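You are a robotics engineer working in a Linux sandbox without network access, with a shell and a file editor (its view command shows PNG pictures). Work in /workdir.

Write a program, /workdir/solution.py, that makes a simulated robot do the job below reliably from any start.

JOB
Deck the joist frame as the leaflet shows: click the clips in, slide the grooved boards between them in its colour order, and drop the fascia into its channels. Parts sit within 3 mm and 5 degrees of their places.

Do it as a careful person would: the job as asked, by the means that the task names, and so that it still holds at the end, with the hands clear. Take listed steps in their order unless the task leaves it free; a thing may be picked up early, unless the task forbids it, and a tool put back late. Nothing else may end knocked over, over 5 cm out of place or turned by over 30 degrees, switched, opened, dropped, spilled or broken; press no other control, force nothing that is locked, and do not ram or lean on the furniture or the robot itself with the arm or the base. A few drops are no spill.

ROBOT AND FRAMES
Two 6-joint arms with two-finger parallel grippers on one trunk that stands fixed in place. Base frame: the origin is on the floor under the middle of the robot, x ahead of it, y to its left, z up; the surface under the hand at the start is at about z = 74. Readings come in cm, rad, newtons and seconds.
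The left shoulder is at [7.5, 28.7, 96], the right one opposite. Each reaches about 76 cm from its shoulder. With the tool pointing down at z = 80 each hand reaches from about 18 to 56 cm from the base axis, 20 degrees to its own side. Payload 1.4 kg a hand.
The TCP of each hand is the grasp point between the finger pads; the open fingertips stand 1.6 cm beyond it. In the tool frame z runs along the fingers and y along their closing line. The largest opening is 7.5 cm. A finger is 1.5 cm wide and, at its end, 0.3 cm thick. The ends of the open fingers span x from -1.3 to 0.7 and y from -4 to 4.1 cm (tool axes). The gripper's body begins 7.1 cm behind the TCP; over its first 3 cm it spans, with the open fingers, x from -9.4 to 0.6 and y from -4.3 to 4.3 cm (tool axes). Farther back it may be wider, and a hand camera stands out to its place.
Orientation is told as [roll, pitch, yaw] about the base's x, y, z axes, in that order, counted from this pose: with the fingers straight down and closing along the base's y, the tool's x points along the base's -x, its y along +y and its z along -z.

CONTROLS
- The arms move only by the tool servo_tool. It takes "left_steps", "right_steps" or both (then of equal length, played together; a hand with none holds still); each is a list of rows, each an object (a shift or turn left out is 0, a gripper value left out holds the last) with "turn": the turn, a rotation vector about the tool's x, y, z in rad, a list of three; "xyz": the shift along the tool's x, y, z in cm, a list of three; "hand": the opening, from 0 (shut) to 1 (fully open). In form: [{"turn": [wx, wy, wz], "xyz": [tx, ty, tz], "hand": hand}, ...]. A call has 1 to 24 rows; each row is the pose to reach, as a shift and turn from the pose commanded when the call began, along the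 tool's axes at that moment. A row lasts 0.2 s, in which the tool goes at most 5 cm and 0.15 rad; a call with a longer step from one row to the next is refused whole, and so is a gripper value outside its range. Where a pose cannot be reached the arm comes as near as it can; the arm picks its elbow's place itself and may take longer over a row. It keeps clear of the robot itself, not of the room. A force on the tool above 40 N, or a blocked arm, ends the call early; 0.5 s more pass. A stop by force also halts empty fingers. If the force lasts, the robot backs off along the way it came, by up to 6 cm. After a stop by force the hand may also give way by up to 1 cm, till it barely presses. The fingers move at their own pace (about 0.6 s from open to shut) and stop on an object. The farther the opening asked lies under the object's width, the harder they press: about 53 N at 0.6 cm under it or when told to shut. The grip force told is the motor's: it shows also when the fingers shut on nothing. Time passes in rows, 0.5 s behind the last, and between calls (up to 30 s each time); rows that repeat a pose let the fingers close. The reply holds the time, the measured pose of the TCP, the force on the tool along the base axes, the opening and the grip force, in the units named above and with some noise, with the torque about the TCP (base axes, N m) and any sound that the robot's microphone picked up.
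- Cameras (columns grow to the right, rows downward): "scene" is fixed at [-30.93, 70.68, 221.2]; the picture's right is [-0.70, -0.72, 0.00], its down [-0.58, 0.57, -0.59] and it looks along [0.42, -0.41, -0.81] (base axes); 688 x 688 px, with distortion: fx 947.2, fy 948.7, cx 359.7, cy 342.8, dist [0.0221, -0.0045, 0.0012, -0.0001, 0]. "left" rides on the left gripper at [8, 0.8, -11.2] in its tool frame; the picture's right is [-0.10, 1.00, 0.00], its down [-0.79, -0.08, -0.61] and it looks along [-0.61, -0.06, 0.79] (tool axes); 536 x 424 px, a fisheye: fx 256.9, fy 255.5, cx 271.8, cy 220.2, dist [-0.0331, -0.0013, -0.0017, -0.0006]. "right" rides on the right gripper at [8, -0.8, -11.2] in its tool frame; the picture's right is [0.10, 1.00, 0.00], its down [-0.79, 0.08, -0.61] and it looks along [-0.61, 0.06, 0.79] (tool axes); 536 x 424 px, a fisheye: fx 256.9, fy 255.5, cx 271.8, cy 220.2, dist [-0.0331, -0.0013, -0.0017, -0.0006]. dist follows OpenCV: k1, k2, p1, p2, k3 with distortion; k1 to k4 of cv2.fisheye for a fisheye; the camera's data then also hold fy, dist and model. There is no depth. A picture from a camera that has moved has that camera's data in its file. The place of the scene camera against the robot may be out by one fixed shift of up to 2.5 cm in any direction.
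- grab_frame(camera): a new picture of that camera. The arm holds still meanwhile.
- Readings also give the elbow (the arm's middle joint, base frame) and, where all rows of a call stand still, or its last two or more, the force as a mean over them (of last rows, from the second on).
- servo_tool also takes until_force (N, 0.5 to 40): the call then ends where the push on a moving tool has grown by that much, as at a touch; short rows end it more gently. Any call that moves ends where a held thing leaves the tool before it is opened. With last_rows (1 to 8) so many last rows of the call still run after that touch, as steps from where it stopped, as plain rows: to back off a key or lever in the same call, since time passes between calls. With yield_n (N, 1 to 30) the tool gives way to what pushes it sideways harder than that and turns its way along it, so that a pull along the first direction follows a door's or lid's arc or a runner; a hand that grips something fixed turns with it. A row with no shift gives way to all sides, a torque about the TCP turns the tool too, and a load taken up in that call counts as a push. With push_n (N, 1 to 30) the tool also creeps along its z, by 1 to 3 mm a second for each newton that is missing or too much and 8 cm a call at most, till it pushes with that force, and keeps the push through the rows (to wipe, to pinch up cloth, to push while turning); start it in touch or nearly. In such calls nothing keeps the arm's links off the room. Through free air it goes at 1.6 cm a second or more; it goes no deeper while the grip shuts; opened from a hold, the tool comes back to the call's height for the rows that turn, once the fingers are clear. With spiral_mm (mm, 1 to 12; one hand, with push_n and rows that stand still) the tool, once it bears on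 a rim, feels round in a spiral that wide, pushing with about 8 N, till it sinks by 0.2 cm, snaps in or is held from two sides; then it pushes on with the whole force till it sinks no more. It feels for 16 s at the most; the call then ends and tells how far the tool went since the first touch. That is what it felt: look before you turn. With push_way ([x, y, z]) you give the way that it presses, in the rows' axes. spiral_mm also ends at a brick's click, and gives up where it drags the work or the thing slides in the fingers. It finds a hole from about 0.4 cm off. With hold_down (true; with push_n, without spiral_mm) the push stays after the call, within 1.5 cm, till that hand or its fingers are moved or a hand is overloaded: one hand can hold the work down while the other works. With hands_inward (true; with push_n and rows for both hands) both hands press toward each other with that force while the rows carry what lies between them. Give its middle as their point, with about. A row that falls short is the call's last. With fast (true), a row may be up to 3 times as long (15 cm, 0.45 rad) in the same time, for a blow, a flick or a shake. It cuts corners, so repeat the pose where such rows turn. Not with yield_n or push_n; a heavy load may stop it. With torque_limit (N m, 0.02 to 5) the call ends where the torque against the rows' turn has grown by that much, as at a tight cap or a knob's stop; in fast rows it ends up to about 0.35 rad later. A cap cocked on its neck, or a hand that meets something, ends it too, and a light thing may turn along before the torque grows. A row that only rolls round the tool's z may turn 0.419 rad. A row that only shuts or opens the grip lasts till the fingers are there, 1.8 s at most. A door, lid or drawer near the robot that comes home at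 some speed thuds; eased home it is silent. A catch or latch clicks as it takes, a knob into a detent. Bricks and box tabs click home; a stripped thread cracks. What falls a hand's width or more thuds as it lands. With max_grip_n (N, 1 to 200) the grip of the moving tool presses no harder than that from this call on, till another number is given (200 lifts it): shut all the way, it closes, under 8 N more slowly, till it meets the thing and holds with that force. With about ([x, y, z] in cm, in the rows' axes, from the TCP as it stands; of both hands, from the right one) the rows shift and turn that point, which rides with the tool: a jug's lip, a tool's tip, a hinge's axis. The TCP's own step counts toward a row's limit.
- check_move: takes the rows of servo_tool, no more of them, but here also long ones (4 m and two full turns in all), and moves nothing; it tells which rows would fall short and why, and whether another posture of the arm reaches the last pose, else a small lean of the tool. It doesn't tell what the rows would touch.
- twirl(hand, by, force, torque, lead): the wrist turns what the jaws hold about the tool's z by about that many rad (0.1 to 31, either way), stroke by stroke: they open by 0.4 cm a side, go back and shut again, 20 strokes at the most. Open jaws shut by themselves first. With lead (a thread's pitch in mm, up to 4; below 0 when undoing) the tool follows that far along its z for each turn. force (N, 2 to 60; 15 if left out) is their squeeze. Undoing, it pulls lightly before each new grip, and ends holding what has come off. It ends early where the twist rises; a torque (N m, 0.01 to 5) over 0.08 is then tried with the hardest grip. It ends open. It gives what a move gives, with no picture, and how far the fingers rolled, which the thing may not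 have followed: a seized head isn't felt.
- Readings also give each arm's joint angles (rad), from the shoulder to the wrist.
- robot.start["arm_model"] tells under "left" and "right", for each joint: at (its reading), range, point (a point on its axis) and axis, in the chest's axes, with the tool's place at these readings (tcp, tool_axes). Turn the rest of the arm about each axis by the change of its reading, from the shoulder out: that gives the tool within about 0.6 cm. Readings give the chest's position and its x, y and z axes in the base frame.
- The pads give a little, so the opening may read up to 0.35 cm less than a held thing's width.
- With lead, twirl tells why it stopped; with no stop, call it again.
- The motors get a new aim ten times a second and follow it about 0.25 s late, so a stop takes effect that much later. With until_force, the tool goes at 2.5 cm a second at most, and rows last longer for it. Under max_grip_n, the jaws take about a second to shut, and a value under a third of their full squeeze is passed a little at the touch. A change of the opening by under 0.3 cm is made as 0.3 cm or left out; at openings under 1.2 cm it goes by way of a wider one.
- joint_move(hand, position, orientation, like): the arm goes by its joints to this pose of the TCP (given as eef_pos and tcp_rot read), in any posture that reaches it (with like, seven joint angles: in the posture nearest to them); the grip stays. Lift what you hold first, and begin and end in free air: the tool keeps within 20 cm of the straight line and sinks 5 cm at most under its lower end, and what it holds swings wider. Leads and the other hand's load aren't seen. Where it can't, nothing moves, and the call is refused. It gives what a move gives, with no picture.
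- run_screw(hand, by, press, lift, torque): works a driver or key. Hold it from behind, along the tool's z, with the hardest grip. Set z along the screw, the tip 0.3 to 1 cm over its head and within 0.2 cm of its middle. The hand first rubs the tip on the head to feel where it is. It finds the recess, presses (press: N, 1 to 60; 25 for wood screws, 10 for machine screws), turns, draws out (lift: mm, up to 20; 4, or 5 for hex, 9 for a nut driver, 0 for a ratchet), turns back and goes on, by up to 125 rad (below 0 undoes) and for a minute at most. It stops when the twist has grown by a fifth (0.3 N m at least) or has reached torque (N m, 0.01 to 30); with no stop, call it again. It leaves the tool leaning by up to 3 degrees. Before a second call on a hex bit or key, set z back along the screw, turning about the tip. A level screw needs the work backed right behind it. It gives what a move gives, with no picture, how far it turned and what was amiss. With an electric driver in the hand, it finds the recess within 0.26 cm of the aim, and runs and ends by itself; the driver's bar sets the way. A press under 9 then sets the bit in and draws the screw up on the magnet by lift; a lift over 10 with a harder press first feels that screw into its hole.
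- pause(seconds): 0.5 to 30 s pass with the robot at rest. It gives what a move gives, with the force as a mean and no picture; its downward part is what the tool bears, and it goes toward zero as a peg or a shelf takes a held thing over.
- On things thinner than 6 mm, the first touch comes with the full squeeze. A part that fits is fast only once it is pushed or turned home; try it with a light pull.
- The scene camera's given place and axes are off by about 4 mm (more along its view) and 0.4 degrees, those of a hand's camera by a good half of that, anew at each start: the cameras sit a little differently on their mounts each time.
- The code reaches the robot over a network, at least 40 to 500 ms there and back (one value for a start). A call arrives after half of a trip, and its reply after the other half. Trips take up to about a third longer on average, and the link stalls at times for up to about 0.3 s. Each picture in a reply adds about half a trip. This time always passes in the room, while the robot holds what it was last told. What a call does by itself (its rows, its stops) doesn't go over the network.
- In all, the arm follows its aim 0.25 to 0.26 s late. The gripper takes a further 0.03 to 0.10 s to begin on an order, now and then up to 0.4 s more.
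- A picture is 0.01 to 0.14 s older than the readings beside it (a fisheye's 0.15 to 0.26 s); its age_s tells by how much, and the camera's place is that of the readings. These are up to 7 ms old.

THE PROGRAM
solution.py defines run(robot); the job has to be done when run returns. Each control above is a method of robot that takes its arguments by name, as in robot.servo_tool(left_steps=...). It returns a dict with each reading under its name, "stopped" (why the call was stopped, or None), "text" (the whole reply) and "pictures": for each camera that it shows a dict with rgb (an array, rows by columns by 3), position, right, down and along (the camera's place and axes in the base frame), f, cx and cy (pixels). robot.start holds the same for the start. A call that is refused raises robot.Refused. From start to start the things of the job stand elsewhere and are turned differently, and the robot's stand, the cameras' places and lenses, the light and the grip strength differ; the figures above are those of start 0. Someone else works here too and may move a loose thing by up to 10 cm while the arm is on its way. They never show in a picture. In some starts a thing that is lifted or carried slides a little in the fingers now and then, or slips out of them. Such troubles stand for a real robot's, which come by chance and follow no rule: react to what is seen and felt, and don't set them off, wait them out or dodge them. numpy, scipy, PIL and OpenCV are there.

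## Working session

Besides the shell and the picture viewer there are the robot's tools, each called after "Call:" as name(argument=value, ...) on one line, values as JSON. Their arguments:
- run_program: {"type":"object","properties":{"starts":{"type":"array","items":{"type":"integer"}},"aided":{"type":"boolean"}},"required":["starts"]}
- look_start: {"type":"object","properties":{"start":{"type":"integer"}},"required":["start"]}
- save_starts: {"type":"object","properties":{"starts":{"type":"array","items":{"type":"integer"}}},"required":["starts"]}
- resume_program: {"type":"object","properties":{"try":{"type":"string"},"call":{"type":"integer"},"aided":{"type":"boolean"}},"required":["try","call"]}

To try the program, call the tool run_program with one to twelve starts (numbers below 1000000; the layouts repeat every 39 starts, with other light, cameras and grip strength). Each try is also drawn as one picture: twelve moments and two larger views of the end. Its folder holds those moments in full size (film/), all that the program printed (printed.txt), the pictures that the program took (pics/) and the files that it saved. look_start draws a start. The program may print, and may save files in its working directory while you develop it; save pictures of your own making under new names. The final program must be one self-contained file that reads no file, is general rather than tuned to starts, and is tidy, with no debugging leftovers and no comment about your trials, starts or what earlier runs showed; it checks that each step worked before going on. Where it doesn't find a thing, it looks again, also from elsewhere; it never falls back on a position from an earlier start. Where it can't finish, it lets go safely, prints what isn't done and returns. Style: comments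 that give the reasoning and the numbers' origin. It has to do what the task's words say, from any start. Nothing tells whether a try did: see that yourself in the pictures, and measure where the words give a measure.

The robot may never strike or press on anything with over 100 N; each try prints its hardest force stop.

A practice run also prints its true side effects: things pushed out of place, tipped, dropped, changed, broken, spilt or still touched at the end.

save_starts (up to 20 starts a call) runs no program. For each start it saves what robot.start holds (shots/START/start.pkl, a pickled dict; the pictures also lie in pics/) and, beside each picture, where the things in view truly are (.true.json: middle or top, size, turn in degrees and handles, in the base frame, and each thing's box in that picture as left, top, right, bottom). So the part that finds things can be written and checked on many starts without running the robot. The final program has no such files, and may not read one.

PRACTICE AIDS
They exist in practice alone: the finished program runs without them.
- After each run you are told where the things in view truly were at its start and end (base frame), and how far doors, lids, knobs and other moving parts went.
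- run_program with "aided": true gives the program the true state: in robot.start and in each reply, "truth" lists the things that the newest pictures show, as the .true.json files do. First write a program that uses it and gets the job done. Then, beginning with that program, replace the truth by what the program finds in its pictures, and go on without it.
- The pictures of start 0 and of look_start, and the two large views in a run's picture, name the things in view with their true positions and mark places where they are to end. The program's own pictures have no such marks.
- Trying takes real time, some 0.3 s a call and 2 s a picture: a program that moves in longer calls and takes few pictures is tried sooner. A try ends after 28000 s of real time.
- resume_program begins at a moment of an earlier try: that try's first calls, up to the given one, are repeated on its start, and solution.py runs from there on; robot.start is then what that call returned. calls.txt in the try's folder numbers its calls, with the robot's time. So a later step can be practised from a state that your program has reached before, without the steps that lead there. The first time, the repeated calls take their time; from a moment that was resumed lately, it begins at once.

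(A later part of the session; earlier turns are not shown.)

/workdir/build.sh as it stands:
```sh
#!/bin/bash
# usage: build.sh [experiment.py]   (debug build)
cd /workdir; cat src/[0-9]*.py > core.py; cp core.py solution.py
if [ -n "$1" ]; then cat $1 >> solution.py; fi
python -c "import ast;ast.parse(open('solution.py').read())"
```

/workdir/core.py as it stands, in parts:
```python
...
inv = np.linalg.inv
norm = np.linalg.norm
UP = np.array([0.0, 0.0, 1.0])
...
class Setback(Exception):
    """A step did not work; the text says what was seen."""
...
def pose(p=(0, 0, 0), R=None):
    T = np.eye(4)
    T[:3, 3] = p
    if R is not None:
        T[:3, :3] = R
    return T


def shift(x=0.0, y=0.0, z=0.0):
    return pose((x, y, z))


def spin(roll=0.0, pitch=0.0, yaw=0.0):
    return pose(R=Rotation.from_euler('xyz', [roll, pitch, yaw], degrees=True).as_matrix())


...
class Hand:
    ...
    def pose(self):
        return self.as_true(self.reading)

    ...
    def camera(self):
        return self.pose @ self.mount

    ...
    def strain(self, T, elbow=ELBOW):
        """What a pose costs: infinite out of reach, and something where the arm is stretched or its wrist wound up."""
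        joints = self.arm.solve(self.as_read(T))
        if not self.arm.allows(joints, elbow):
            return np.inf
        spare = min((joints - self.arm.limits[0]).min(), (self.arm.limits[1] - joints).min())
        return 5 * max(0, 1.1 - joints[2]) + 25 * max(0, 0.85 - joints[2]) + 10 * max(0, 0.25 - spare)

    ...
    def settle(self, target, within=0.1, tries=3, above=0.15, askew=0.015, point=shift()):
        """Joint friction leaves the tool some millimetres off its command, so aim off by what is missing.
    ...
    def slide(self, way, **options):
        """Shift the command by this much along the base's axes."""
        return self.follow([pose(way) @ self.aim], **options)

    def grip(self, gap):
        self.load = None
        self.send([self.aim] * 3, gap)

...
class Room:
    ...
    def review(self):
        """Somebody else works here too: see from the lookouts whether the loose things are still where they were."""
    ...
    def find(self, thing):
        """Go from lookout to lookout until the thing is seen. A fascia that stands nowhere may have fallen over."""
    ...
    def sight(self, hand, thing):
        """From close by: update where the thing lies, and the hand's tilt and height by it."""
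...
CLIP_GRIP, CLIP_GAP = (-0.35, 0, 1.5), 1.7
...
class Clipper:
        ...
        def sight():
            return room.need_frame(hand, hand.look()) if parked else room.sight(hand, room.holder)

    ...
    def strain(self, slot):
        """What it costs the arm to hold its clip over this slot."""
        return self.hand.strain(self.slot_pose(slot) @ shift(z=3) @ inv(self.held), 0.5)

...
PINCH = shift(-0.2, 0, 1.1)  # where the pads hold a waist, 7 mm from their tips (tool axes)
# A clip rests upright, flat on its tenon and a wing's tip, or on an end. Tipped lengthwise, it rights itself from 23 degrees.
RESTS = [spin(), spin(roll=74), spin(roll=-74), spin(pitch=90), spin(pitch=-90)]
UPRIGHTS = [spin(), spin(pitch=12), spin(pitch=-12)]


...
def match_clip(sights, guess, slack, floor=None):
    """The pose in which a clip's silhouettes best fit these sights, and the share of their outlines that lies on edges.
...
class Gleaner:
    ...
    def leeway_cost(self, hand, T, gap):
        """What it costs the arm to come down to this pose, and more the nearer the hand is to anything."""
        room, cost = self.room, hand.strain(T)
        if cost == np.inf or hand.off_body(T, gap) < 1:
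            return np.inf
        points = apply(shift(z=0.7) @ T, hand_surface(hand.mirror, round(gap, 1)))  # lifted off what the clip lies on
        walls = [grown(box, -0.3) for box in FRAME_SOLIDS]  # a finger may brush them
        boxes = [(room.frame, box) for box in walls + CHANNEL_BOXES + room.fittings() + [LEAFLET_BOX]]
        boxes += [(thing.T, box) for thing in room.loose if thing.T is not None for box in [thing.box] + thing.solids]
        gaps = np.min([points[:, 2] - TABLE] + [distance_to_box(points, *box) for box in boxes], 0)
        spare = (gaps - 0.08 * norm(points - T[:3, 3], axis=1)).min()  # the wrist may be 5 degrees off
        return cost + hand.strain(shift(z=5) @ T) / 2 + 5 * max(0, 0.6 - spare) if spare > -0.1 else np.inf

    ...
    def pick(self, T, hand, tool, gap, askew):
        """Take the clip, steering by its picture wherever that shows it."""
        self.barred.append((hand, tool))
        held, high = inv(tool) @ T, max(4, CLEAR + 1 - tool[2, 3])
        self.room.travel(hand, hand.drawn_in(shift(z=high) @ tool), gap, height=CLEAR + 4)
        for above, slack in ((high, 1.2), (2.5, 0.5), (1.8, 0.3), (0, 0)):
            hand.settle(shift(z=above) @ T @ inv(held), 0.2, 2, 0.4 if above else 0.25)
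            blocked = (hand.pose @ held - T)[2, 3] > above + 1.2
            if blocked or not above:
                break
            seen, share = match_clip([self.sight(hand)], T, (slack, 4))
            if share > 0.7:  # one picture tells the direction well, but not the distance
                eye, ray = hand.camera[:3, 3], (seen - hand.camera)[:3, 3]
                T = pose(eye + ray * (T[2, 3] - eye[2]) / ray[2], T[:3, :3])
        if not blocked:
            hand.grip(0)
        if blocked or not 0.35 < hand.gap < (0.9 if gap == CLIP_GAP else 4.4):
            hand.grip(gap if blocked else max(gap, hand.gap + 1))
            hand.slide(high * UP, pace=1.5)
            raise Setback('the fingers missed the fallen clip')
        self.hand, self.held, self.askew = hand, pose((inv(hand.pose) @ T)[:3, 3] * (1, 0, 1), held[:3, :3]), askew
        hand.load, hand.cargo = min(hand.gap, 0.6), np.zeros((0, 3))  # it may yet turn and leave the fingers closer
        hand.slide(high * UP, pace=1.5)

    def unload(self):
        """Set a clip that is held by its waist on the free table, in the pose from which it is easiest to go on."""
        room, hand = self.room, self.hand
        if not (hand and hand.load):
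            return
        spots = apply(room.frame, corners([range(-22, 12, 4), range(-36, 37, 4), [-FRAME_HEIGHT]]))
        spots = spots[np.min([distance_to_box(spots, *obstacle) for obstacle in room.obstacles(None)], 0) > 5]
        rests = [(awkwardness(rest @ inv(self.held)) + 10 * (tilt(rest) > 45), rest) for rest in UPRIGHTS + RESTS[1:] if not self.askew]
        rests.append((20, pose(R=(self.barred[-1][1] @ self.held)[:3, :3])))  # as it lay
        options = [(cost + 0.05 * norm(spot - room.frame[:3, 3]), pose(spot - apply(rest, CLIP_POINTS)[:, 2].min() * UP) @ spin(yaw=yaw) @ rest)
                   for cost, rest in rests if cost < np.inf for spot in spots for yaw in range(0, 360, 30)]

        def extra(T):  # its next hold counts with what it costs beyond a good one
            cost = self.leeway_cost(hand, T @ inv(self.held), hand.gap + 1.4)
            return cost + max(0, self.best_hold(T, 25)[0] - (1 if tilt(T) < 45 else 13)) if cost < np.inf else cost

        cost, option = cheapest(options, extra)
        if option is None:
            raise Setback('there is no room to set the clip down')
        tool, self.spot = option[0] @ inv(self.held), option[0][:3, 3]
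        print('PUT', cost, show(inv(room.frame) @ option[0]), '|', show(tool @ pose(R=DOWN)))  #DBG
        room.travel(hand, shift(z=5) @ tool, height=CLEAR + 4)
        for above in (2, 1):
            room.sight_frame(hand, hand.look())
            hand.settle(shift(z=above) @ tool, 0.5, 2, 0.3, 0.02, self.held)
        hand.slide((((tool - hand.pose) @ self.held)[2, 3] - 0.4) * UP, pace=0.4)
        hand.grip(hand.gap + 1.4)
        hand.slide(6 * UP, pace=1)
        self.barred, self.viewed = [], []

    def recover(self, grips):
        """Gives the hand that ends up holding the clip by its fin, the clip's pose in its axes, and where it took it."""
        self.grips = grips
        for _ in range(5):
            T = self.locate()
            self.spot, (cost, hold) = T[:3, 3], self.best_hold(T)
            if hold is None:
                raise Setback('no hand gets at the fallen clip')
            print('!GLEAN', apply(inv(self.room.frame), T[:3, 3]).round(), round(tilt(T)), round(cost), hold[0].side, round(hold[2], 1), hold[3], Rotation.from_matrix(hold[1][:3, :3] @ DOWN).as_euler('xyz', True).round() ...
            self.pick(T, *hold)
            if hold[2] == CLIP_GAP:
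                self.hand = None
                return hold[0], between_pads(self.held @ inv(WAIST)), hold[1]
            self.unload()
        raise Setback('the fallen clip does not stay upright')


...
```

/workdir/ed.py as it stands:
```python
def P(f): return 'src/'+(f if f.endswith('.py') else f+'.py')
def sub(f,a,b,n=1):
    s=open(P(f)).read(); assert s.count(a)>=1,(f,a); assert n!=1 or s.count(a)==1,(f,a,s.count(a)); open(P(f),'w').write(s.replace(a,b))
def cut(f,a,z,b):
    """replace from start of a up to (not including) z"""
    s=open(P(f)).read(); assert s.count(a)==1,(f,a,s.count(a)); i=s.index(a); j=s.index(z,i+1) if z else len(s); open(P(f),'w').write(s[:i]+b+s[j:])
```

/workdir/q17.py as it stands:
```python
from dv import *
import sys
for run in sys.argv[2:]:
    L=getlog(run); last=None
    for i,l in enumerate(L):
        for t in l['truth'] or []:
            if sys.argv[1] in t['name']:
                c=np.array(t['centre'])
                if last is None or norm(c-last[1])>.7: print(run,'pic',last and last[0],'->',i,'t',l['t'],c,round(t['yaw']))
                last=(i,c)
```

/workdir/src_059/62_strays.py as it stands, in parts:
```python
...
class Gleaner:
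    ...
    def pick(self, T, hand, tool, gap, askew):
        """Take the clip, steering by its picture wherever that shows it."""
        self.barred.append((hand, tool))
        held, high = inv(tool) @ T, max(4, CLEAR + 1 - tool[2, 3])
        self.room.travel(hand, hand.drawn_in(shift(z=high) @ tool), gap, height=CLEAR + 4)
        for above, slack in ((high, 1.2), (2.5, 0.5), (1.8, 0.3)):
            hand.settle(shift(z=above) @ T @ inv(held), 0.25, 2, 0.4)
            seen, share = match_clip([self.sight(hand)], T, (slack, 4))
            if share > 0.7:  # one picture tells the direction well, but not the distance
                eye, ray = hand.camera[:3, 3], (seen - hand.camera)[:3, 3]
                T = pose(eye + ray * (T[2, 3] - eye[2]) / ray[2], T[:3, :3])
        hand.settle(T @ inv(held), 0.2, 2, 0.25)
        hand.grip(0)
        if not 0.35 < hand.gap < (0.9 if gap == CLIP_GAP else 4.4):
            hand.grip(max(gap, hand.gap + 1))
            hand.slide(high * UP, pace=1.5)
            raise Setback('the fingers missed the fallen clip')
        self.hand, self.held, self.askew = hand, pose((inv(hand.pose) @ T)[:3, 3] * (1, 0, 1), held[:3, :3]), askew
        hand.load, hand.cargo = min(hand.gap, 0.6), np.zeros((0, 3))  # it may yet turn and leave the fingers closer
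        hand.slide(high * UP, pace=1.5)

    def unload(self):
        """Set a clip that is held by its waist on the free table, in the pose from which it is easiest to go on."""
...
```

```bash
cd /workdir && grep -h spotted runs/060_start327/trace.txt runs/058_start321/trace.txt | cut -c1-60; for s in 317 327; do grep -n -B3 -i "force of\|stopped\|force on" runs/060_start$s/trace.txt | grep -v until_force | grep -B3 -i "stop" | cut -c1-260 | head -12; done; python3 q17.py fascia 060_start327 | cut -c1-200; grep -nE '^!|   match|   [lr] t=|   pic' runs/060_start313/trace.txt | sed -n '/GLEAN/,/missed/p' | cut -c1-140
```

```text
spotted clip holder [ 38.52 -32.39  76.  ] [ 0.    0.   26.8
spotted red board [25.7  16.47 76.5 ] [ 0.    0.   60.54]
spotted beige board [52.16 29.34 76.5 ] [0.   0.   1.58]
spotted grey board [52.16 16.88 76.5 ] [ 0.    0.   -7.47]
spotted fascia [30.29 -2.79 81.5 ] [ 0.    0.   77.12]
spotted clip holder [ 47.53 -15.82  76.  ] [ 0.    0.   28.7
spotted red board [29.43 42.13 76.5 ] [ 0.    0.   72.59]
spotted beige board [49.28 49.69 76.5 ] [ 0.    0.   -2.01]
spotted grey board [49.5  36.38 76.5 ] [ 0.    0.   19.41]
378-   match 1.10 [41.74 39.7  75.68] [-66.54  -3.73 121.57] tilt 67
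379-   l t=317.0 n=3 at [42.42 39.94 76.47] lag [ 0.25 -0.22  0.82] F [-6.8 -2.9 12.9] gap 4.0/0  
380-   l t=318.0 n=2 at [42.41 39.94 76.34] lag [ 0.3  -0.26  1.47] F [-11.9  -5.7  21.8] gap 4.0/0  
381:   l t=318.8 n=3 at [42.84 40.17 76.62] lag [ 0.73 -0.03  1.75] F [-1.7 -1.6  3.2] gap 3.38/0  ['stops so far: 1, the hardest at 40 N', 'stopped in row 1 (left hand): the force on the tool passed its limit at 40 N (the readings are from after the stop); th
--
423-   match 1.10 [42.57 39.81 75.63] [ 71.42   1.23 -58.45] tilt 71
424-   l t=359.2 n=3 at [42.88 39.99 76.46] lag [-0.44 -0.15  0.64] F [-7.6 -3.8 12.7] gap 4.0/1  ['stops so far: 1, the hardest at 40 N']
425-   l t=360.2 n=2 at [42.87 39.97 76.3 ] lag [-0.71 -0.23  1.25] F [-13.4  -6.6  23.1] gap 3.98/0  ['stops so far: 1, the hardest at 40 N']
426:   l t=361.1 n=3 at [43.41 40.1  76.65] lag [-0.17 -0.1   1.6 ] F [ 1.9  0.8 -2.2] gap 2.84/6  ['stops so far: 2, the hardest at 40 N', 'stopped in row 1 (left hand): the force on the tool passed its limit at 40 N (the readings are from after the stop); th
--
483-  clip at [0.   0.06 1.61] [0.18 0.97 0.32]
484-   l t=412.8 n=7 at [38.13 13.12 82.36] lag [-0.14 -0.06  0.57] F [-0.8  0.3  2.3] gap 0.58/54  ['stops so far: 2, the hardest at 40 N']
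513-   match 0.20 [41.39 -5.86 75.71] [-80.59   2.12 179.51] tilt 81
514-   r t=479.8 n=3 at [41.67 -5.24 76.03] lag [ 0.21 -0.17  0.07] F [-0.9 -1.2  1.1] gap 4.84/0  
515-   r t=481.4 n=3 at [41.67 -5.2  76.04] lag [ 0.21 -0.13  0.08] F [1.8 1.5 0.9] gap 3.53/57  
516:   r t=483.8 n=11 at [41.56 -5.38 80.89] lag [ 0.1  -0.31 -4.02] F [0.7 0.7 0.5] gap 0.0/39  ['stopped in row 7 (right hand): the held thing left the tool; the commanded pose is now the measured one']
--
746-   frame 0.00/0 BAD offset [0.06 0.36 0.02] twist [ 0.04  1.63 -2.94]
747-   holder 0.98/41 moved [-0.32 -0.1  -0.07] [ 0.91  2.18 -0.47]
748-   match 1.01 [ 28.69 -44.46  75.19] [  72.42   -3.67 -166.65] tilt 72
749:   r t=719.9 n=3 at [ 28.91 -44.25  76.04] lag [ 0.08 -0.18  0.59] F [-0.3  2.   0.9] gap 3.95/0  ['stops so far: 1, the hardest at 40 N', 'stopped in row 3 (right hand): the force on the tool passed its limit at 40 N (the readings are from after the stop)
--
846-   frame 0.93/114 offset [ 0.41 -1.21 -0.45] twist [-2.8   0.82 -2.77]
847-   r t=834.7 n=2 at [25.24 -5.64 76.74] lag [0.01 0.02 0.19] F [0.6 0.4 0.1] gap 2.52/57  ['stops so far: 1, the hardest at 40 N']
060_start327 pic None -> 0 t 3.1 [ 20.8 -22.6  77.7] -100
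060_start327 pic 14 -> 15 t 82.0 [ 19.8 -22.4  77.8] -99
060_start327 pic 15 -> 16 t 96.0 [ 19.2 -22.7  74.8] -89
91:!GLEAN [-2. -9. -3.] 0 3 left 1.7 False [ -0. -30. -29.] [0]
92:   l t=73.2 n=18 at [51.36 -3.37 85.5 ] lag [0.15 0.02 0.5 ] F [ 1.5 -0.2  0.5] gap 1.67/0  
93:   l t=74.7 n=2 at [51.2  -3.34 84.93] lag [0.14 0.07 0.43] F [0.3 0.5 0.1] gap 1.67/0  
94:   pic 11 left
97:   match 0.22 [53.03 -5.19 75.3 ] [ 1.84 13.52 -3.37] tilt 14
98:   l t=78.3 n=6 at [51.1  -3.55 80.86] lag [ 0.04 -0.09  0.41] F [ 1.5 -1.   0.9] gap 1.67/0  
99:   pic 12 left
102:   match 0.09 [51.97 -4.57 76.41] [  5.33  17.64 -12.07] tilt 18
103:   l t=81.1 n=2 at [51.27 -3.4  80.21] lag [ 0.1  -0.1   0.44] F [ 3.8 -3.1 -0.3] gap 1.67/0  
104:   pic 13 left
107:   match 0.07 [51.75 -4.49 76.44] [ 3.23  5.09 -7.33] tilt 6
108:   l t=84.1 n=3 at [51.66 -3.88 79.34] lag [ 0.56 -0.59  1.39] F [0.2 0.1 2.3] gap 1.67/0  
109:   l t=85.8 n=3 at [51.49 -4.04 79.17] lag [ 0.85 -1.25  2.18] F [-1.5 -0.4  3.2] gap 1.67/1  
110:   l t=87.5 n=3 at [51.57 -4.09 79.32] lag [ 0.93 -1.3   2.33] F [-1.7  1.3  3.9] gap 0.0/44  
111:   l t=89.4 n=3 at [51.79 -4.22 79.14] lag [ 1.15 -1.43  2.15] F [-0.3  0.7  2.7] gap 1.71/0  
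112:   l t=92.0 n=8 at [50.43 -2.89 82.93] lag [-0.21 -0.1  -0.68] F [-0.2  1.3 -0.6] gap 1.71/0  
114:! 92.0 57.2 the fingers missed the fallen clip
```

```bash
cd /workdir && cat > e1.py <<'E'
from ed import *
f='62_strays'
sub(f,'''# A clip rests upright, flat on its tenon and a wing's tip, or on an end. Tipped lengthwise, it rights itself from 23 degrees.
RESTS = [spin(), spin(roll=74), spin(roll=-74), spin(pitch=90), spin(pitch=-90)]
UPRIGHTS = [spin(), spin(pitch=12), spin(pitch=-12)]
''','''# A clip lies flat on its tenon and a wing's tip or on an end, or it stands either way up.
LYING = [spin(roll=74), spin(roll=-74), spin(pitch=90), spin(pitch=-90)]
RESTS = LYING + [spin(), spin(roll=180)]
UPRIGHTS = [spin(), spin(pitch=12), spin(pitch=-12)]  # tipped lengthwise, it rights itself from 23 degrees
''')
sub(f,"UPRIGHTS + RESTS[1:]","UPRIGHTS + LYING")
sub(f,'''        """What it costs the arm to come down to this pose, and more the nearer the hand is to anything."""
''','''        """What it costs the arm to come down to this pose; more the nearer the hand is to anything, and with the frame out of sight."""
''')
sub(f,'''        return cost + hand.strain(shift(z=5) @ T) / 2 + 5''','''        bearing = (inv(T @ hand.mount) @ room.frame)[:3, 3]
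        cost += np.clip(8 * (0.6 - bearing[2] / norm(bearing)), 0, 6)
        return cost + hand.strain(shift(z=5) @ T) / 2 + 5''')
cut(f,'        for above, slack in ((high, 1.2)','        self.hand, self.held, self.askew = hand, pose(','''        for above, slack in ((high, 1.2), (2.5, 0.5), (1.8, 0.3)):
            hand.settle(shift(z=above) @ T @ inv(held), 0.2, 2, 0.4)
            if (hand.pose @ held - T)[2, 3] > above + 1.2:
                hand.slide(high * UP, pace=1.5)
                raise Setback('something is in the way of the fingers')
            seen, share = match_clip([self.sight(hand)], T, (slack, 4))
            if share > 0.7:  # one picture tells the direction well, but not the distance
                eye, ray = hand.camera[:3, 3], (seen - hand.camera)[:3, 3]
                T = pose(eye + ray * (T[2, 3] - eye[2]) / ray[2], T[:3, :3])
        hand.settle(T @ inv(held), tries=1)
        hand.slide(max(0, (hand.reading - hand.aim)[2, 3]) * UP)  # should the fingertips bear on the table
        hand.grip(0)
        if not 0.35 < hand.gap < (0.9 if gap == CLIP_GAP else 4.4):
            hand.grip(max(gap, hand.gap + 1))
            hand.slide(high * UP, pace=1.5)
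            raise Setback('the fingers missed the fallen clip')
''')
sub(f,'''        self.grips = grips
        for _ in range(5):
''','''        self.grips = grips
        self.room.review()  # the hands will move low among the other things
        for thing in self.room.loose:
            self.room.find(thing)
        for _ in range(5):
''')
E
python3 e1.py; ./build.sh x18.py; python3 -c "import solution"; sed -i 's/\[(apply(inv(room.frame), t\[.centre.\]).round(), round(t\[.tilt.\]))/[(*apply(inv(room.frame), t["centre"]).round().astype(int).tolist(), round(t["tilt"]))/' x18.py; ./build.sh x18.py; python3 -c "import solution"
```

```text
(no output)
```

Call:
run_program(starts=[327,317,328,329,330,331], aided=true)

```text
start 327: the program ran to its end; ended at 617 s after 278 calls; force stops 0; side effects: none; picture: runs/061_start327/film.png
truly, at the start (base frame, cm): grey grooved board middle [52.3, 16.8, 75.2], turned -98.0 degrees; beige grooved board middle [52.1, 29.4, 75.2], turned -89.0 degrees; red grooved board middle [25.5, 16.5, 75.2], turned -30.0 degrees; white fascia board middle [20.8, -22.6, 77.7], turned -100.0 degrees; black deck clip middle [33.5, -28.6, 76.6], turned -63.0 degrees; black deck clip middle [35.3, -31.9, 76.6], turned -63.0 degrees; black deck clip middle [37.0, -35.3, 76.6], turned -63.0 degrees; black deck clip middle [38.7, -38.7, 76.6], turned -63.0 degrees; black deck clip middle [38.0, -26.3, 76.6], turned -63.0 degrees; black deck clip middle [39.7, -29.7, 76.6], turned -63.0 degrees; black deck clip middle [41.5, -33.1, 76.6], turned -63.0 degrees; black deck clip middle [43.2, -36.4, 76.6], turned -63.0 degrees; clip holder middle [38.4, -32.5, 75.0], turned -63.0 degrees; deck leaflet middle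 [66.4, -14.4, 87.3], turned -98.0 degrees
truly, at the end (base frame, cm): grey grooved board middle [52.3, 16.8, 75.2], turned -98.0 degrees; beige grooved board middle [52.1, 29.4, 75.2], turned -89.0 degrees; red grooved board middle [25.5, 16.5, 75.2], turned -30.0 degrees; white fascia board middle [20.8, -22.6, 77.7], turned -100.0 degrees; black deck clip middle [38.2, 4.6, 79.6], turned 91.0 degrees; black deck clip middle [38.2, -1.8, 79.6], turned -90.0 degrees; black deck clip middle [38.2, -8.2, 79.6], turned 90.0 degrees; black deck clip middle [38.5, -38.7, 76.6], turned -63.0 degrees; black deck clip middle [37.7, -26.3, 76.6], turned -63.0 degrees; black deck clip middle [39.5, -29.7, 76.6], turned -63.0 degrees; black deck clip middle [41.2, -33.0, 76.6], turned -63.0 degrees; black deck clip middle [43.0, -36.4, 76.6], turned -63.0 degrees; clip holder middle [38.1, -32.5, 75.0], turned -63.0 degrees; deck leaflet middle [66.4, -14.4, 87.3], turned -98.0 degrees; folded blue t-shirt middle [34.7, -70.2, 77.1], turned -89.0 degrees; folded blue t-shirt middle [35.0, -69.8, 75.0], turned -91.0 degrees
! 30.1 ['heard: thud']
!DROP [(-9, 0, -4, 74)]
!GLEAN [-9. -1. -4.] 74 23 left 4 False [  0. -20.  36.] [74]
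! 102.9 78.3 the fingers missed the fallen clip
!GLEAN [-9. -1. -4.] 74 23 left 4 False [   0.    0. -144.] [74]
!GLEAN [-6. 28. -4.] 74 14 left 4 False [ -0.  28. -90.] [74]
!GLEAN [-6. 20. -3.] 0 0 left 1.7 False [  0. -25.  -1.] [0]
!-> True 237
! 290.7 ['heard: thud']
!DROP [(-1, -1, -3, 0)]
!GLEAN [-1. -1. -3.] 0 0 left 1.7 False [ -0. -30.  11.] [0]
!-> True 103
!DROP [(-16, -31, -4, 74)]
!GLEAN [-15. -32.  -4.] 74 22 right 4 False [  0.   0. -24.] [74]
!GLEAN [-18.   0.  -4.] 74 13 left 4 False [  0. -38. -89.] [74]
!GLEAN [-6. 20. -3.] 0 1 left 1.7 False [  0. -30.   1.] [0]
!-> True 197
 87 pics 839s

start 317: the program ran to its end; ended at 575 s after 275 calls; force stops 0; side effects: none; picture: runs/061_start317/film.png
truly, at the start (base frame, cm): grey grooved board middle [46.1, 33.2, 75.2], turned -94.0 degrees; beige grooved board middle [55.3, 44.5, 75.2], turned -87.0 degrees; red grooved board middle [26.1, 31.7, 75.2], turned -4.0 degrees; white fascia board middle [25.0, -5.5, 77.7], turned -88.0 degrees; black deck clip middle [42.3, -11.9, 76.6], turned -130.0 degrees; black deck clip middle [39.9, -14.8, 76.6], turned -130.0 degrees; black deck clip middle [37.4, -17.7, 76.6], turned -130.0 degrees; black deck clip middle [35.0, -20.6, 76.6], turned -130.0 degrees; black deck clip middle [46.1, -15.1, 76.6], turned -130.0 degrees; black deck clip middle [43.7, -18.0, 76.6], turned -130.0 degrees; black deck clip middle [41.3, -20.9, 76.6], turned -130.0 degrees; black deck clip middle [38.9, -23.8, 76.6], turned -130.0 degrees; clip holder middle [40.6, -17.8, 75.0], turned -130.0 degrees
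truly, at the end (base frame, cm): grey grooved board middle [46.1, 33.2, 75.2], turned -94.0 degrees; beige grooved board middle [55.3, 44.5, 75.2], turned -87.0 degrees; red grooved board middle [26.1, 31.7, 75.2], turned -4.0 degrees; white fascia board middle [25.0, -5.5, 77.7], turned -88.0 degrees; black deck clip middle [38.2, 19.6, 79.6], turned -90.0 degrees; black deck clip middle [38.2, 13.2, 79.6], turned -90.0 degrees; black deck clip middle [42.0, 1.0, 74.8], turned -101.0 degrees; black deck clip middle [38.2, 6.8, 79.6], turned -90.0 degrees; black deck clip middle [45.9, -14.9, 76.6], turned -129.0 degrees; black deck clip middle [43.5, -17.9, 76.6], turned -129.0 degrees; black deck clip middle [41.1, -20.8, 76.6], turned -129.0 degrees; black deck clip middle [38.8, -23.8, 76.6], turned -129.0 degrees; clip holder middle [40.4, -17.8, 75.0], turned -129.0 degrees; orange border piece middle [37.2, 58.9, 75.1], turned -1.0 degrees; deck leaflet middle [70.0, -3.3, 87.3], turned -85.0 degrees; brown border piece middle [37.2, 65.5, 75.1], turned 1.0 degrees
!DROP [(-1, -24, -2, 74)]
!GLEAN [ -1. -25.  -2.] 74 32 right 4.6 True [  0. -30. -30.] [74]
!GLEAN [  6. -36.  -4.] 74 13 right 4 False [ -0. -45.  93.] [74]
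!GLEAN [ -9. -20.  -3.] 0 1 left 1.7 False [  0. -20.  -0.] [0]
! rim
!-> True 186
! 234.5 ['heard: thud']
!DROP [(-1, 0, -3, 0)]
!GLEAN [-0.  0. -3.] 0 1 left 1.7 False [ -0. -20.  -4.] [0]
!-> True 57
!DROP [(-2, -10, -3, 0)]
! 463.3 448.7 the fallen clip is nowhere to be seen
!GLEAN [-1. -9. -3.] 0 1 right 1.7 False [ -0. -20. -15.] [0]
! 527.1 546.9 the fingers missed the fallen clip
!-> False 262
 94 pics 847s

start 328: the program ran to its end; ended at 865 s after 391 calls; force stops 0; side effects: deck clip2 is still touched; picture: runs/061_start328/film.png
truly, at the start (base frame, cm): grey grooved board middle [65.9, 17.6, 75.2], turned -80.0 degrees; beige grooved board middle [57.1, 28.8, 75.2], turned -91.0 degrees; red grooved board middle [36.0, 13.6, 75.2], turned 161.0 degrees; white fascia board middle [32.4, -34.8, 77.7], turned -88.0 degrees; black deck clip middle [41.5, -30.0, 76.6], turned -56.0 degrees; black deck clip middle [43.7, -33.2, 76.6], turned -56.0 degrees; black deck clip middle [45.8, -36.3, 76.6], turned -56.0 degrees; black deck clip middle [47.9, -39.5, 76.6], turned -56.0 degrees; black deck clip middle [45.7, -27.2, 76.6], turned -56.0 degrees; black deck clip middle [47.8, -30.4, 76.6], turned -56.0 degrees; black deck clip middle [49.9, -33.5, 76.6], turned -56.0 degrees; black deck clip middle [52.1, -36.7, 76.6], turned -56.0 degrees; folded blue t-shirt middle [44.7, -70.2, 77.1], turned -89.0 degrees; folded blue t-shirt middle [45.0, -69.8, 75.0], turned -91.0 degrees; clip holder middle [46.8, -33.3, 75.0], turned -56.0 degrees
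truly, at the end (base frame, cm): grey grooved board middle [65.9, 17.6, 75.2], turned -80.0 degrees; beige grooved board middle [57.1, 28.8, 75.2], turned -91.0 degrees; red grooved board middle [36.0, 13.6, 75.2], turned 161.0 degrees; white fascia board middle [32.4, -34.8, 77.7], turned -88.0 degrees; black deck clip middle [48.2, 4.6, 79.6], turned -90.0 degrees; black deck clip middle [48.2, -1.8, 79.6], turned -90.0 degrees; black deck clip middle [47.8, -8.3, 81.2], turned -90.0 degrees; black deck clip middle [47.8, -39.4, 76.6], turned -56.0 degrees; black deck clip middle [45.5, -27.2, 76.6], turned -56.0 degrees; black deck clip middle [47.6, -30.3, 76.6], turned -56.0 degrees; black deck clip middle [49.8, -33.5, 76.6], turned -56.0 degrees; black deck clip middle [51.9, -36.6, 76.6], turned -56.0 degrees; clip holder middle [46.6, -33.3, 75.0], turned -56.0 degrees; deck leaflet middle [76.7, -15.9, 87.3], turned -95.0 degrees; orange border piece middle [47.2, 43.9, 75.1], turned -1.0 degrees; brown border piece middle [47.2, 50.5, 75.1], turned 1.0 degrees
!DROP [(-9, -17, -4, 74)]
!GLEAN [-10. -17.  -4.] 74 20 right 4 False [  0. -10.   6.] [74]
!GLEAN [-18.  -0.  -4.] 74 13 left 4 False [  0. -45.  29.] [74]
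!GLEAN [-24.   3.  -4.] 74 20 left 4 False [  0. -10.  31.] [74]
!GLEAN [-18.  -0.  -4.] 74 13 right 4 False [  0. -45. -31.] [74]
!GLEAN [-22.  -0.  -3.] 0 0 right 1.7 False [  0. -30.  59.] [0]
!-> True 316
!DROP [(0, 6, -4, 74)]
!GLEAN [ 0.  6. -4.] 74 29 right 4.4 True [ 19. -19.  -7.] [74]
!GLEAN [-22.  -4.  -4.] 74 15 right 4 False [-0. 28. -6.] [74]
!GLEAN [-18.   0.  -3.] 0 0 right 1.7 False [ -0. -30.  61.] [0]
!-> True 194
!DROP [(-1, -10, -3, 180)]
!GLEAN [ -1. -10.  -3.] 24 9 right 1.7 False [  7. -36.  -7.] [180]
! rim
! rim
! rim
! rim
! rim
! rim
! 602.8 718.1 the clip does not find its slot
! rim
! rim
! rim
! rim
! rim
! rim
! 602.8 799.6 the clip does not find its slot
! rim
! rim
! rim
! rim
! rim
! rim
! 602.8 865.1 the clip does not find its slot
!-> False 276
 124 pics 1001s

start 329: the program ran to its end; ended at 163 s after 82 calls; force stops 0; side effects: none; picture: runs/061_start329/film.png
truly, at the start (base frame, cm): grey grooved board middle [62.7, 22.9, 75.2], turned -88.0 degrees; beige grooved board middle [62.8, 33.9, 75.2], turned -85.0 degrees; red grooved board middle [42.9, 29.1, 75.2], turned 22.0 degrees; white fascia board middle [28.6, -23.3, 77.7], turned -95.0 degrees; black deck clip middle [47.4, -20.0, 76.6], turned -97.0 degrees; black deck clip middle [47.0, -23.7, 76.6], turned -97.0 degrees; black deck clip middle [46.5, -27.5, 76.6], turned -97.0 degrees; black deck clip middle [46.1, -31.3, 76.6], turned -97.0 degrees; black deck clip middle [52.4, -20.6, 76.6], turned -97.0 degrees; black deck clip middle [51.9, -24.3, 76.6], turned -97.0 degrees; black deck clip middle [51.5, -28.1, 76.6], turned -97.0 degrees; black deck clip middle [51.0, -31.9, 76.6], turned -97.0 degrees; clip holder middle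 [49.2, -25.9, 75.0], turned -97.0 degrees
truly, at the end (base frame, cm): grey grooved board middle [62.7, 22.9, 75.2], turned -88.0 degrees; beige grooved board middle [62.8, 33.9, 75.2], turned -85.0 degrees; red grooved board middle [42.9, 29.1, 75.2], turned 22.0 degrees; white fascia board middle [28.6, -23.3, 77.7], turned -95.0 degrees; black deck clip middle [48.2, 9.6, 79.6], turned -90.0 degrees; black deck clip middle [52.0, -20.4, 76.6], turned -96.0 degrees; black deck clip middle [51.7, -24.2, 76.6], turned -96.0 degrees; black deck clip middle [51.3, -28.0, 76.6], turned -96.0 degrees; orange border piece middle [47.2, 48.9, 75.1], turned -1.0 degrees; brown border piece middle [47.2, 55.5, 75.1], turned 1.0 degrees; deck leaflet middle [80.2, -3.8, 87.3], turned -88.0 degrees; clip holder middle [49.0, -25.9, 75.0], turned -96.0 degrees; brown border piece middle [47.2, 62.1, 75.1], turned 1.0 degrees; orange border piece middle [63.2, 48.9, 75.1], turned -1.0 degrees
! 27.5 ['heard: thud']
!DROP [(-1, 7, -4, 74)]
!GLEAN [-1.  7. -4.] 11 4 left 1.7 False [ 12. -26.  -5.] [74]
! 78.5 59.7 the fingers missed the fallen clip
!GLEAN [-1.  7. -4.] 74 37 left 4.8 True [ -0. -20.  -0.] [74]
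! 126.3 106.1 the fingers missed the fallen clip
!-> False 133
 25 pics 182s

start 330: the program ran to its end; ended at 369 s after 194 calls; force stops 0; side effects: none; picture: runs/061_start330/film.png
truly, at the start (base frame, cm): grey grooved board middle [55.5, 20.1, 75.2], turned -81.0 degrees; beige grooved board middle [64.0, 32.7, 75.2], turned 82.0 degrees; red grooved board middle [34.6, 24.2, 75.2], turned -25.0 degrees; white fascia board middle [29.5, -27.8, 77.7], turned -91.0 degrees; black deck clip middle [47.8, -20.2, 76.6], turned -81.0 degrees; black deck clip middle [48.4, -23.9, 76.6], turned -81.0 degrees; black deck clip middle [49.1, -27.7, 76.6], turned -81.0 degrees; black deck clip middle [49.7, -31.4, 76.6], turned -81.0 degrees; black deck clip middle [52.8, -19.3, 76.6], turned -81.0 degrees; black deck clip middle [53.4, -23.1, 76.6], turned -81.0 degrees; black deck clip middle [54.0, -26.8, 76.6], turned -81.0 degrees; black deck clip middle [54.6, -30.6, 76.6], turned -81.0 degrees; folded blue t-shirt middle [44.7, -65.2, 77.1], turned -89.0 degrees; folded blue t-shirt middle [45.0, -64.8, 75.0], turned -91.0 degrees
truly, at the end (base frame, cm): grey grooved board middle [55.5, 20.1, 75.2], turned -81.0 degrees; beige grooved board middle [64.0, 32.7, 75.2], turned 82.0 degrees; red grooved board middle [34.6, 24.2, 75.2], turned -25.0 degrees; white fascia board middle [29.5, -27.8, 77.7], turned -91.0 degrees; black deck clip middle [48.2, 9.6, 79.6], turned -90.0 degrees; black deck clip middle [48.2, 3.2, 79.6], turned -90.0 degrees; black deck clip middle [48.2, -3.2, 79.6], turned -91.0 degrees; black deck clip middle [49.4, -31.4, 76.6], turned -80.0 degrees; black deck clip middle [52.3, -19.3,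 76.6], turned -80.0 degrees; black deck clip middle [53.0, -23.1, 76.6], turned -80.0 degrees; black deck clip middle [53.7, -26.8, 76.6], turned -80.0 degrees; black deck clip middle [54.3, -30.5, 76.6], turned -80.0 degrees; clip holder middle [50.9, -25.4, 75.0], turned -80.0 degrees; deck leaflet middle [80.1, -5.7, 87.3], turned -98.0 degrees; orange border piece middle [47.2, 48.9, 75.1], turned -1.0 degrees; brown border piece middle [47.2, 55.5, 75.1], turned 1.0 degrees
!DROP [(-1, 6, -3, 0)]
!GLEAN [-1.  6. -3.] 0 0 left 1.7 False [  0. -30.  -1.] [0]
!-> True 64
!DROP [(-2, -3, -3, 0)]
!GLEAN [-2. -3. -3.] 0 1 right 1.7 False [  0. -25.   2.] [0]
!-> True 65
!DROP [(-11, -26, -4, 90)]
!GLEAN [-11. -26.  -4.] 90 20 right 3.3 False [  0. -10.  22.] [90]
!GLEAN [-17.  -6.  -4.] 90 13 left 3.3 False [ -0. -45. -61.] [90]
!GLEAN [-18.   9.  -3.] 0 0 right 1.7 False [ -0. -30.  62.] [0]
!-> True 172
 60 pics 494s

start 331: the program ran to its end; ended at 468 s after 248 calls; force stops 0; side effects: none; picture: runs/061_start331/film.png
truly, at the start (base frame, cm): grey grooved board middle [56.6, 25.5, 75.2], turned -94.0 degrees; beige grooved board middle [56.0, 36.5, 75.2], turned -108.0 degrees; red grooved board middle [38.2, 28.1, 75.2], turned 22.0 degrees; white fascia board middle [43.2, -25.7, 77.7], turned -98.0 degrees; black deck clip middle [51.1, -16.4, 76.6], turned -69.0 degrees; black deck clip middle [52.5, -20.0, 76.6], turned -69.0 degrees; black deck clip middle [53.8, -23.5, 76.6], turned -69.0 degrees; black deck clip middle [55.2, -27.1, 76.6], turned -69.0 degrees; black deck clip middle [55.7, -14.6, 76.6], turned -69.0 degrees; black deck clip middle [57.1, -18.2, 76.6], turned -69.0 degrees; black deck clip middle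 [58.5, -21.7, 76.6], turned -69.0 degrees; black deck clip middle [59.9, -25.2, 76.6], turned -69.0 degrees; folded blue t-shirt middle [44.8, -60.2, 77.1], turned -89.0 degrees; folded blue t-shirt middle [45.1, -59.8, 75.0], turned -91.0 degrees
truly, at the end (base frame, cm): grey grooved board middle [56.6, 25.5, 75.2], turned -94.0 degrees; beige grooved board middle [56.0, 36.5, 75.2], turned -108.0 degrees; red grooved board middle [38.2, 28.1, 75.2], turned 22.0 degrees; white fascia board middle [43.2, -25.7, 77.7], turned -98.0 degrees; black deck clip middle [50.8, -16.5, 76.6], turned -70.0 degrees; black deck clip middle [48.2, 14.6, 79.6], turned 91.0 degrees; black deck clip middle [48.2, 8.2, 79.6], turned 91.0 degrees; black deck clip middle [48.2, 1.8, 79.6], turned -90.0 degrees; black deck clip middle [55.5, -14.8, 76.6], turned -70.0 degrees; black deck clip middle [56.8, -18.3, 76.6], turned -71.0 degrees; black deck clip middle [58.1, -21.9, 76.6], turned -70.0 degrees; black deck clip middle [59.4, -25.5, 76.6], turned -70.0 degrees; clip holder middle [55.1, -20.9, 75.0], turned -70.0 degrees; deck leaflet middle [80.5, 11.1, 87.3], turned -96.0 degrees; orange border piece middle [47.2, 53.9, 75.1], turned -1.0 degrees; brown border piece middle [47.2, 60.5, 75.1], turned 1.0 degrees
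!DROP [(-1, -24, -2, 74)]
!GLEAN [  0. -23.  -2.] 74 30 right 5.3 True [  0. -20. -30.] [74]
!GLEAN [-18.   0.  -4.] 74 13 left 4 False [ -0. -45. -54.] [74]
!GLEAN [-22.   0.  -3.] 0 0 left 1.7 False [ -0. -30. -59.] [0]
!-> True 161
!DROP [(0, 0, -4, 90)]
!GLEAN [ 1.  0. -4.] 90 20 left 3.3 False [  0. -30.   3.] [90]
!GLEAN [-18.  -0.  -4.] 90 14 right 3.3 False [  0. -45.  91.] [90]
!GLEAN [-22.  -1.  -3.] 0 0 left 1.7 False [ -0. -30. -63.] [0]
!-> True 176
! 414.9 ['heard: thud']
!DROP [(-1, -18, -3, 0)]
!GLEAN [ -1. -18.  -3.] 0 0 right 1.7 False [ -0. -30.   8.] [0]
!-> True 52
 72 pics 663s
```

```bash
cd /workdir && rm -rf src_061 && cp -r src src_061 && ./build.sh x8.py && python3 -c "import solution" && cat x8.py s6.py | head -60
```

```text
def run(robot): dev_run(robot,work)
import glob,re,numpy as np
def nums(l): return [float(x) for x in re.findall(r'-?\d+\.\d*(?:e-?\d+)?',l)]
rows=[];names=[]
for f in sorted(glob.glob('runs/03[6-9]*/trace.txt')+glob.glob('runs/040*/trace.txt')+glob.glob('runs/05*/trace.txt')):
    L=open(f).read().split('\n'); hop=None
    for i,l in enumerate(L):
        if l.startswith('HOP'): hop=l
        if l.startswith('  held') and 'seat' in hop and ' t=' in L[i+1]:
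            a,b=nums(L[i-1]),nums(L[i+1]); lean=int(hop.split(')) ')[1].split()[1])
            sh=np.array([7.5,28.7 if 'left' in hop else -28.7,96])
            rows.append([*(np.array(b[1:4])-a[1:4]),b[6],b[9],b[9]-a[9],lean,np.linalg.norm(np.array(a[1:4])-sh)]); names.append(f[5:-10]+' '+hop[4:])
R=np.array(rows); np.set_printoptions(precision=2,suppress=True,linewidth=200)
print(len(R)); print(np.quantile(R,[0,.01,.05,.5,.95,1],axis=0))
for k in np.argsort(R[:,2])[:14]: print(R[k],names[k])
```

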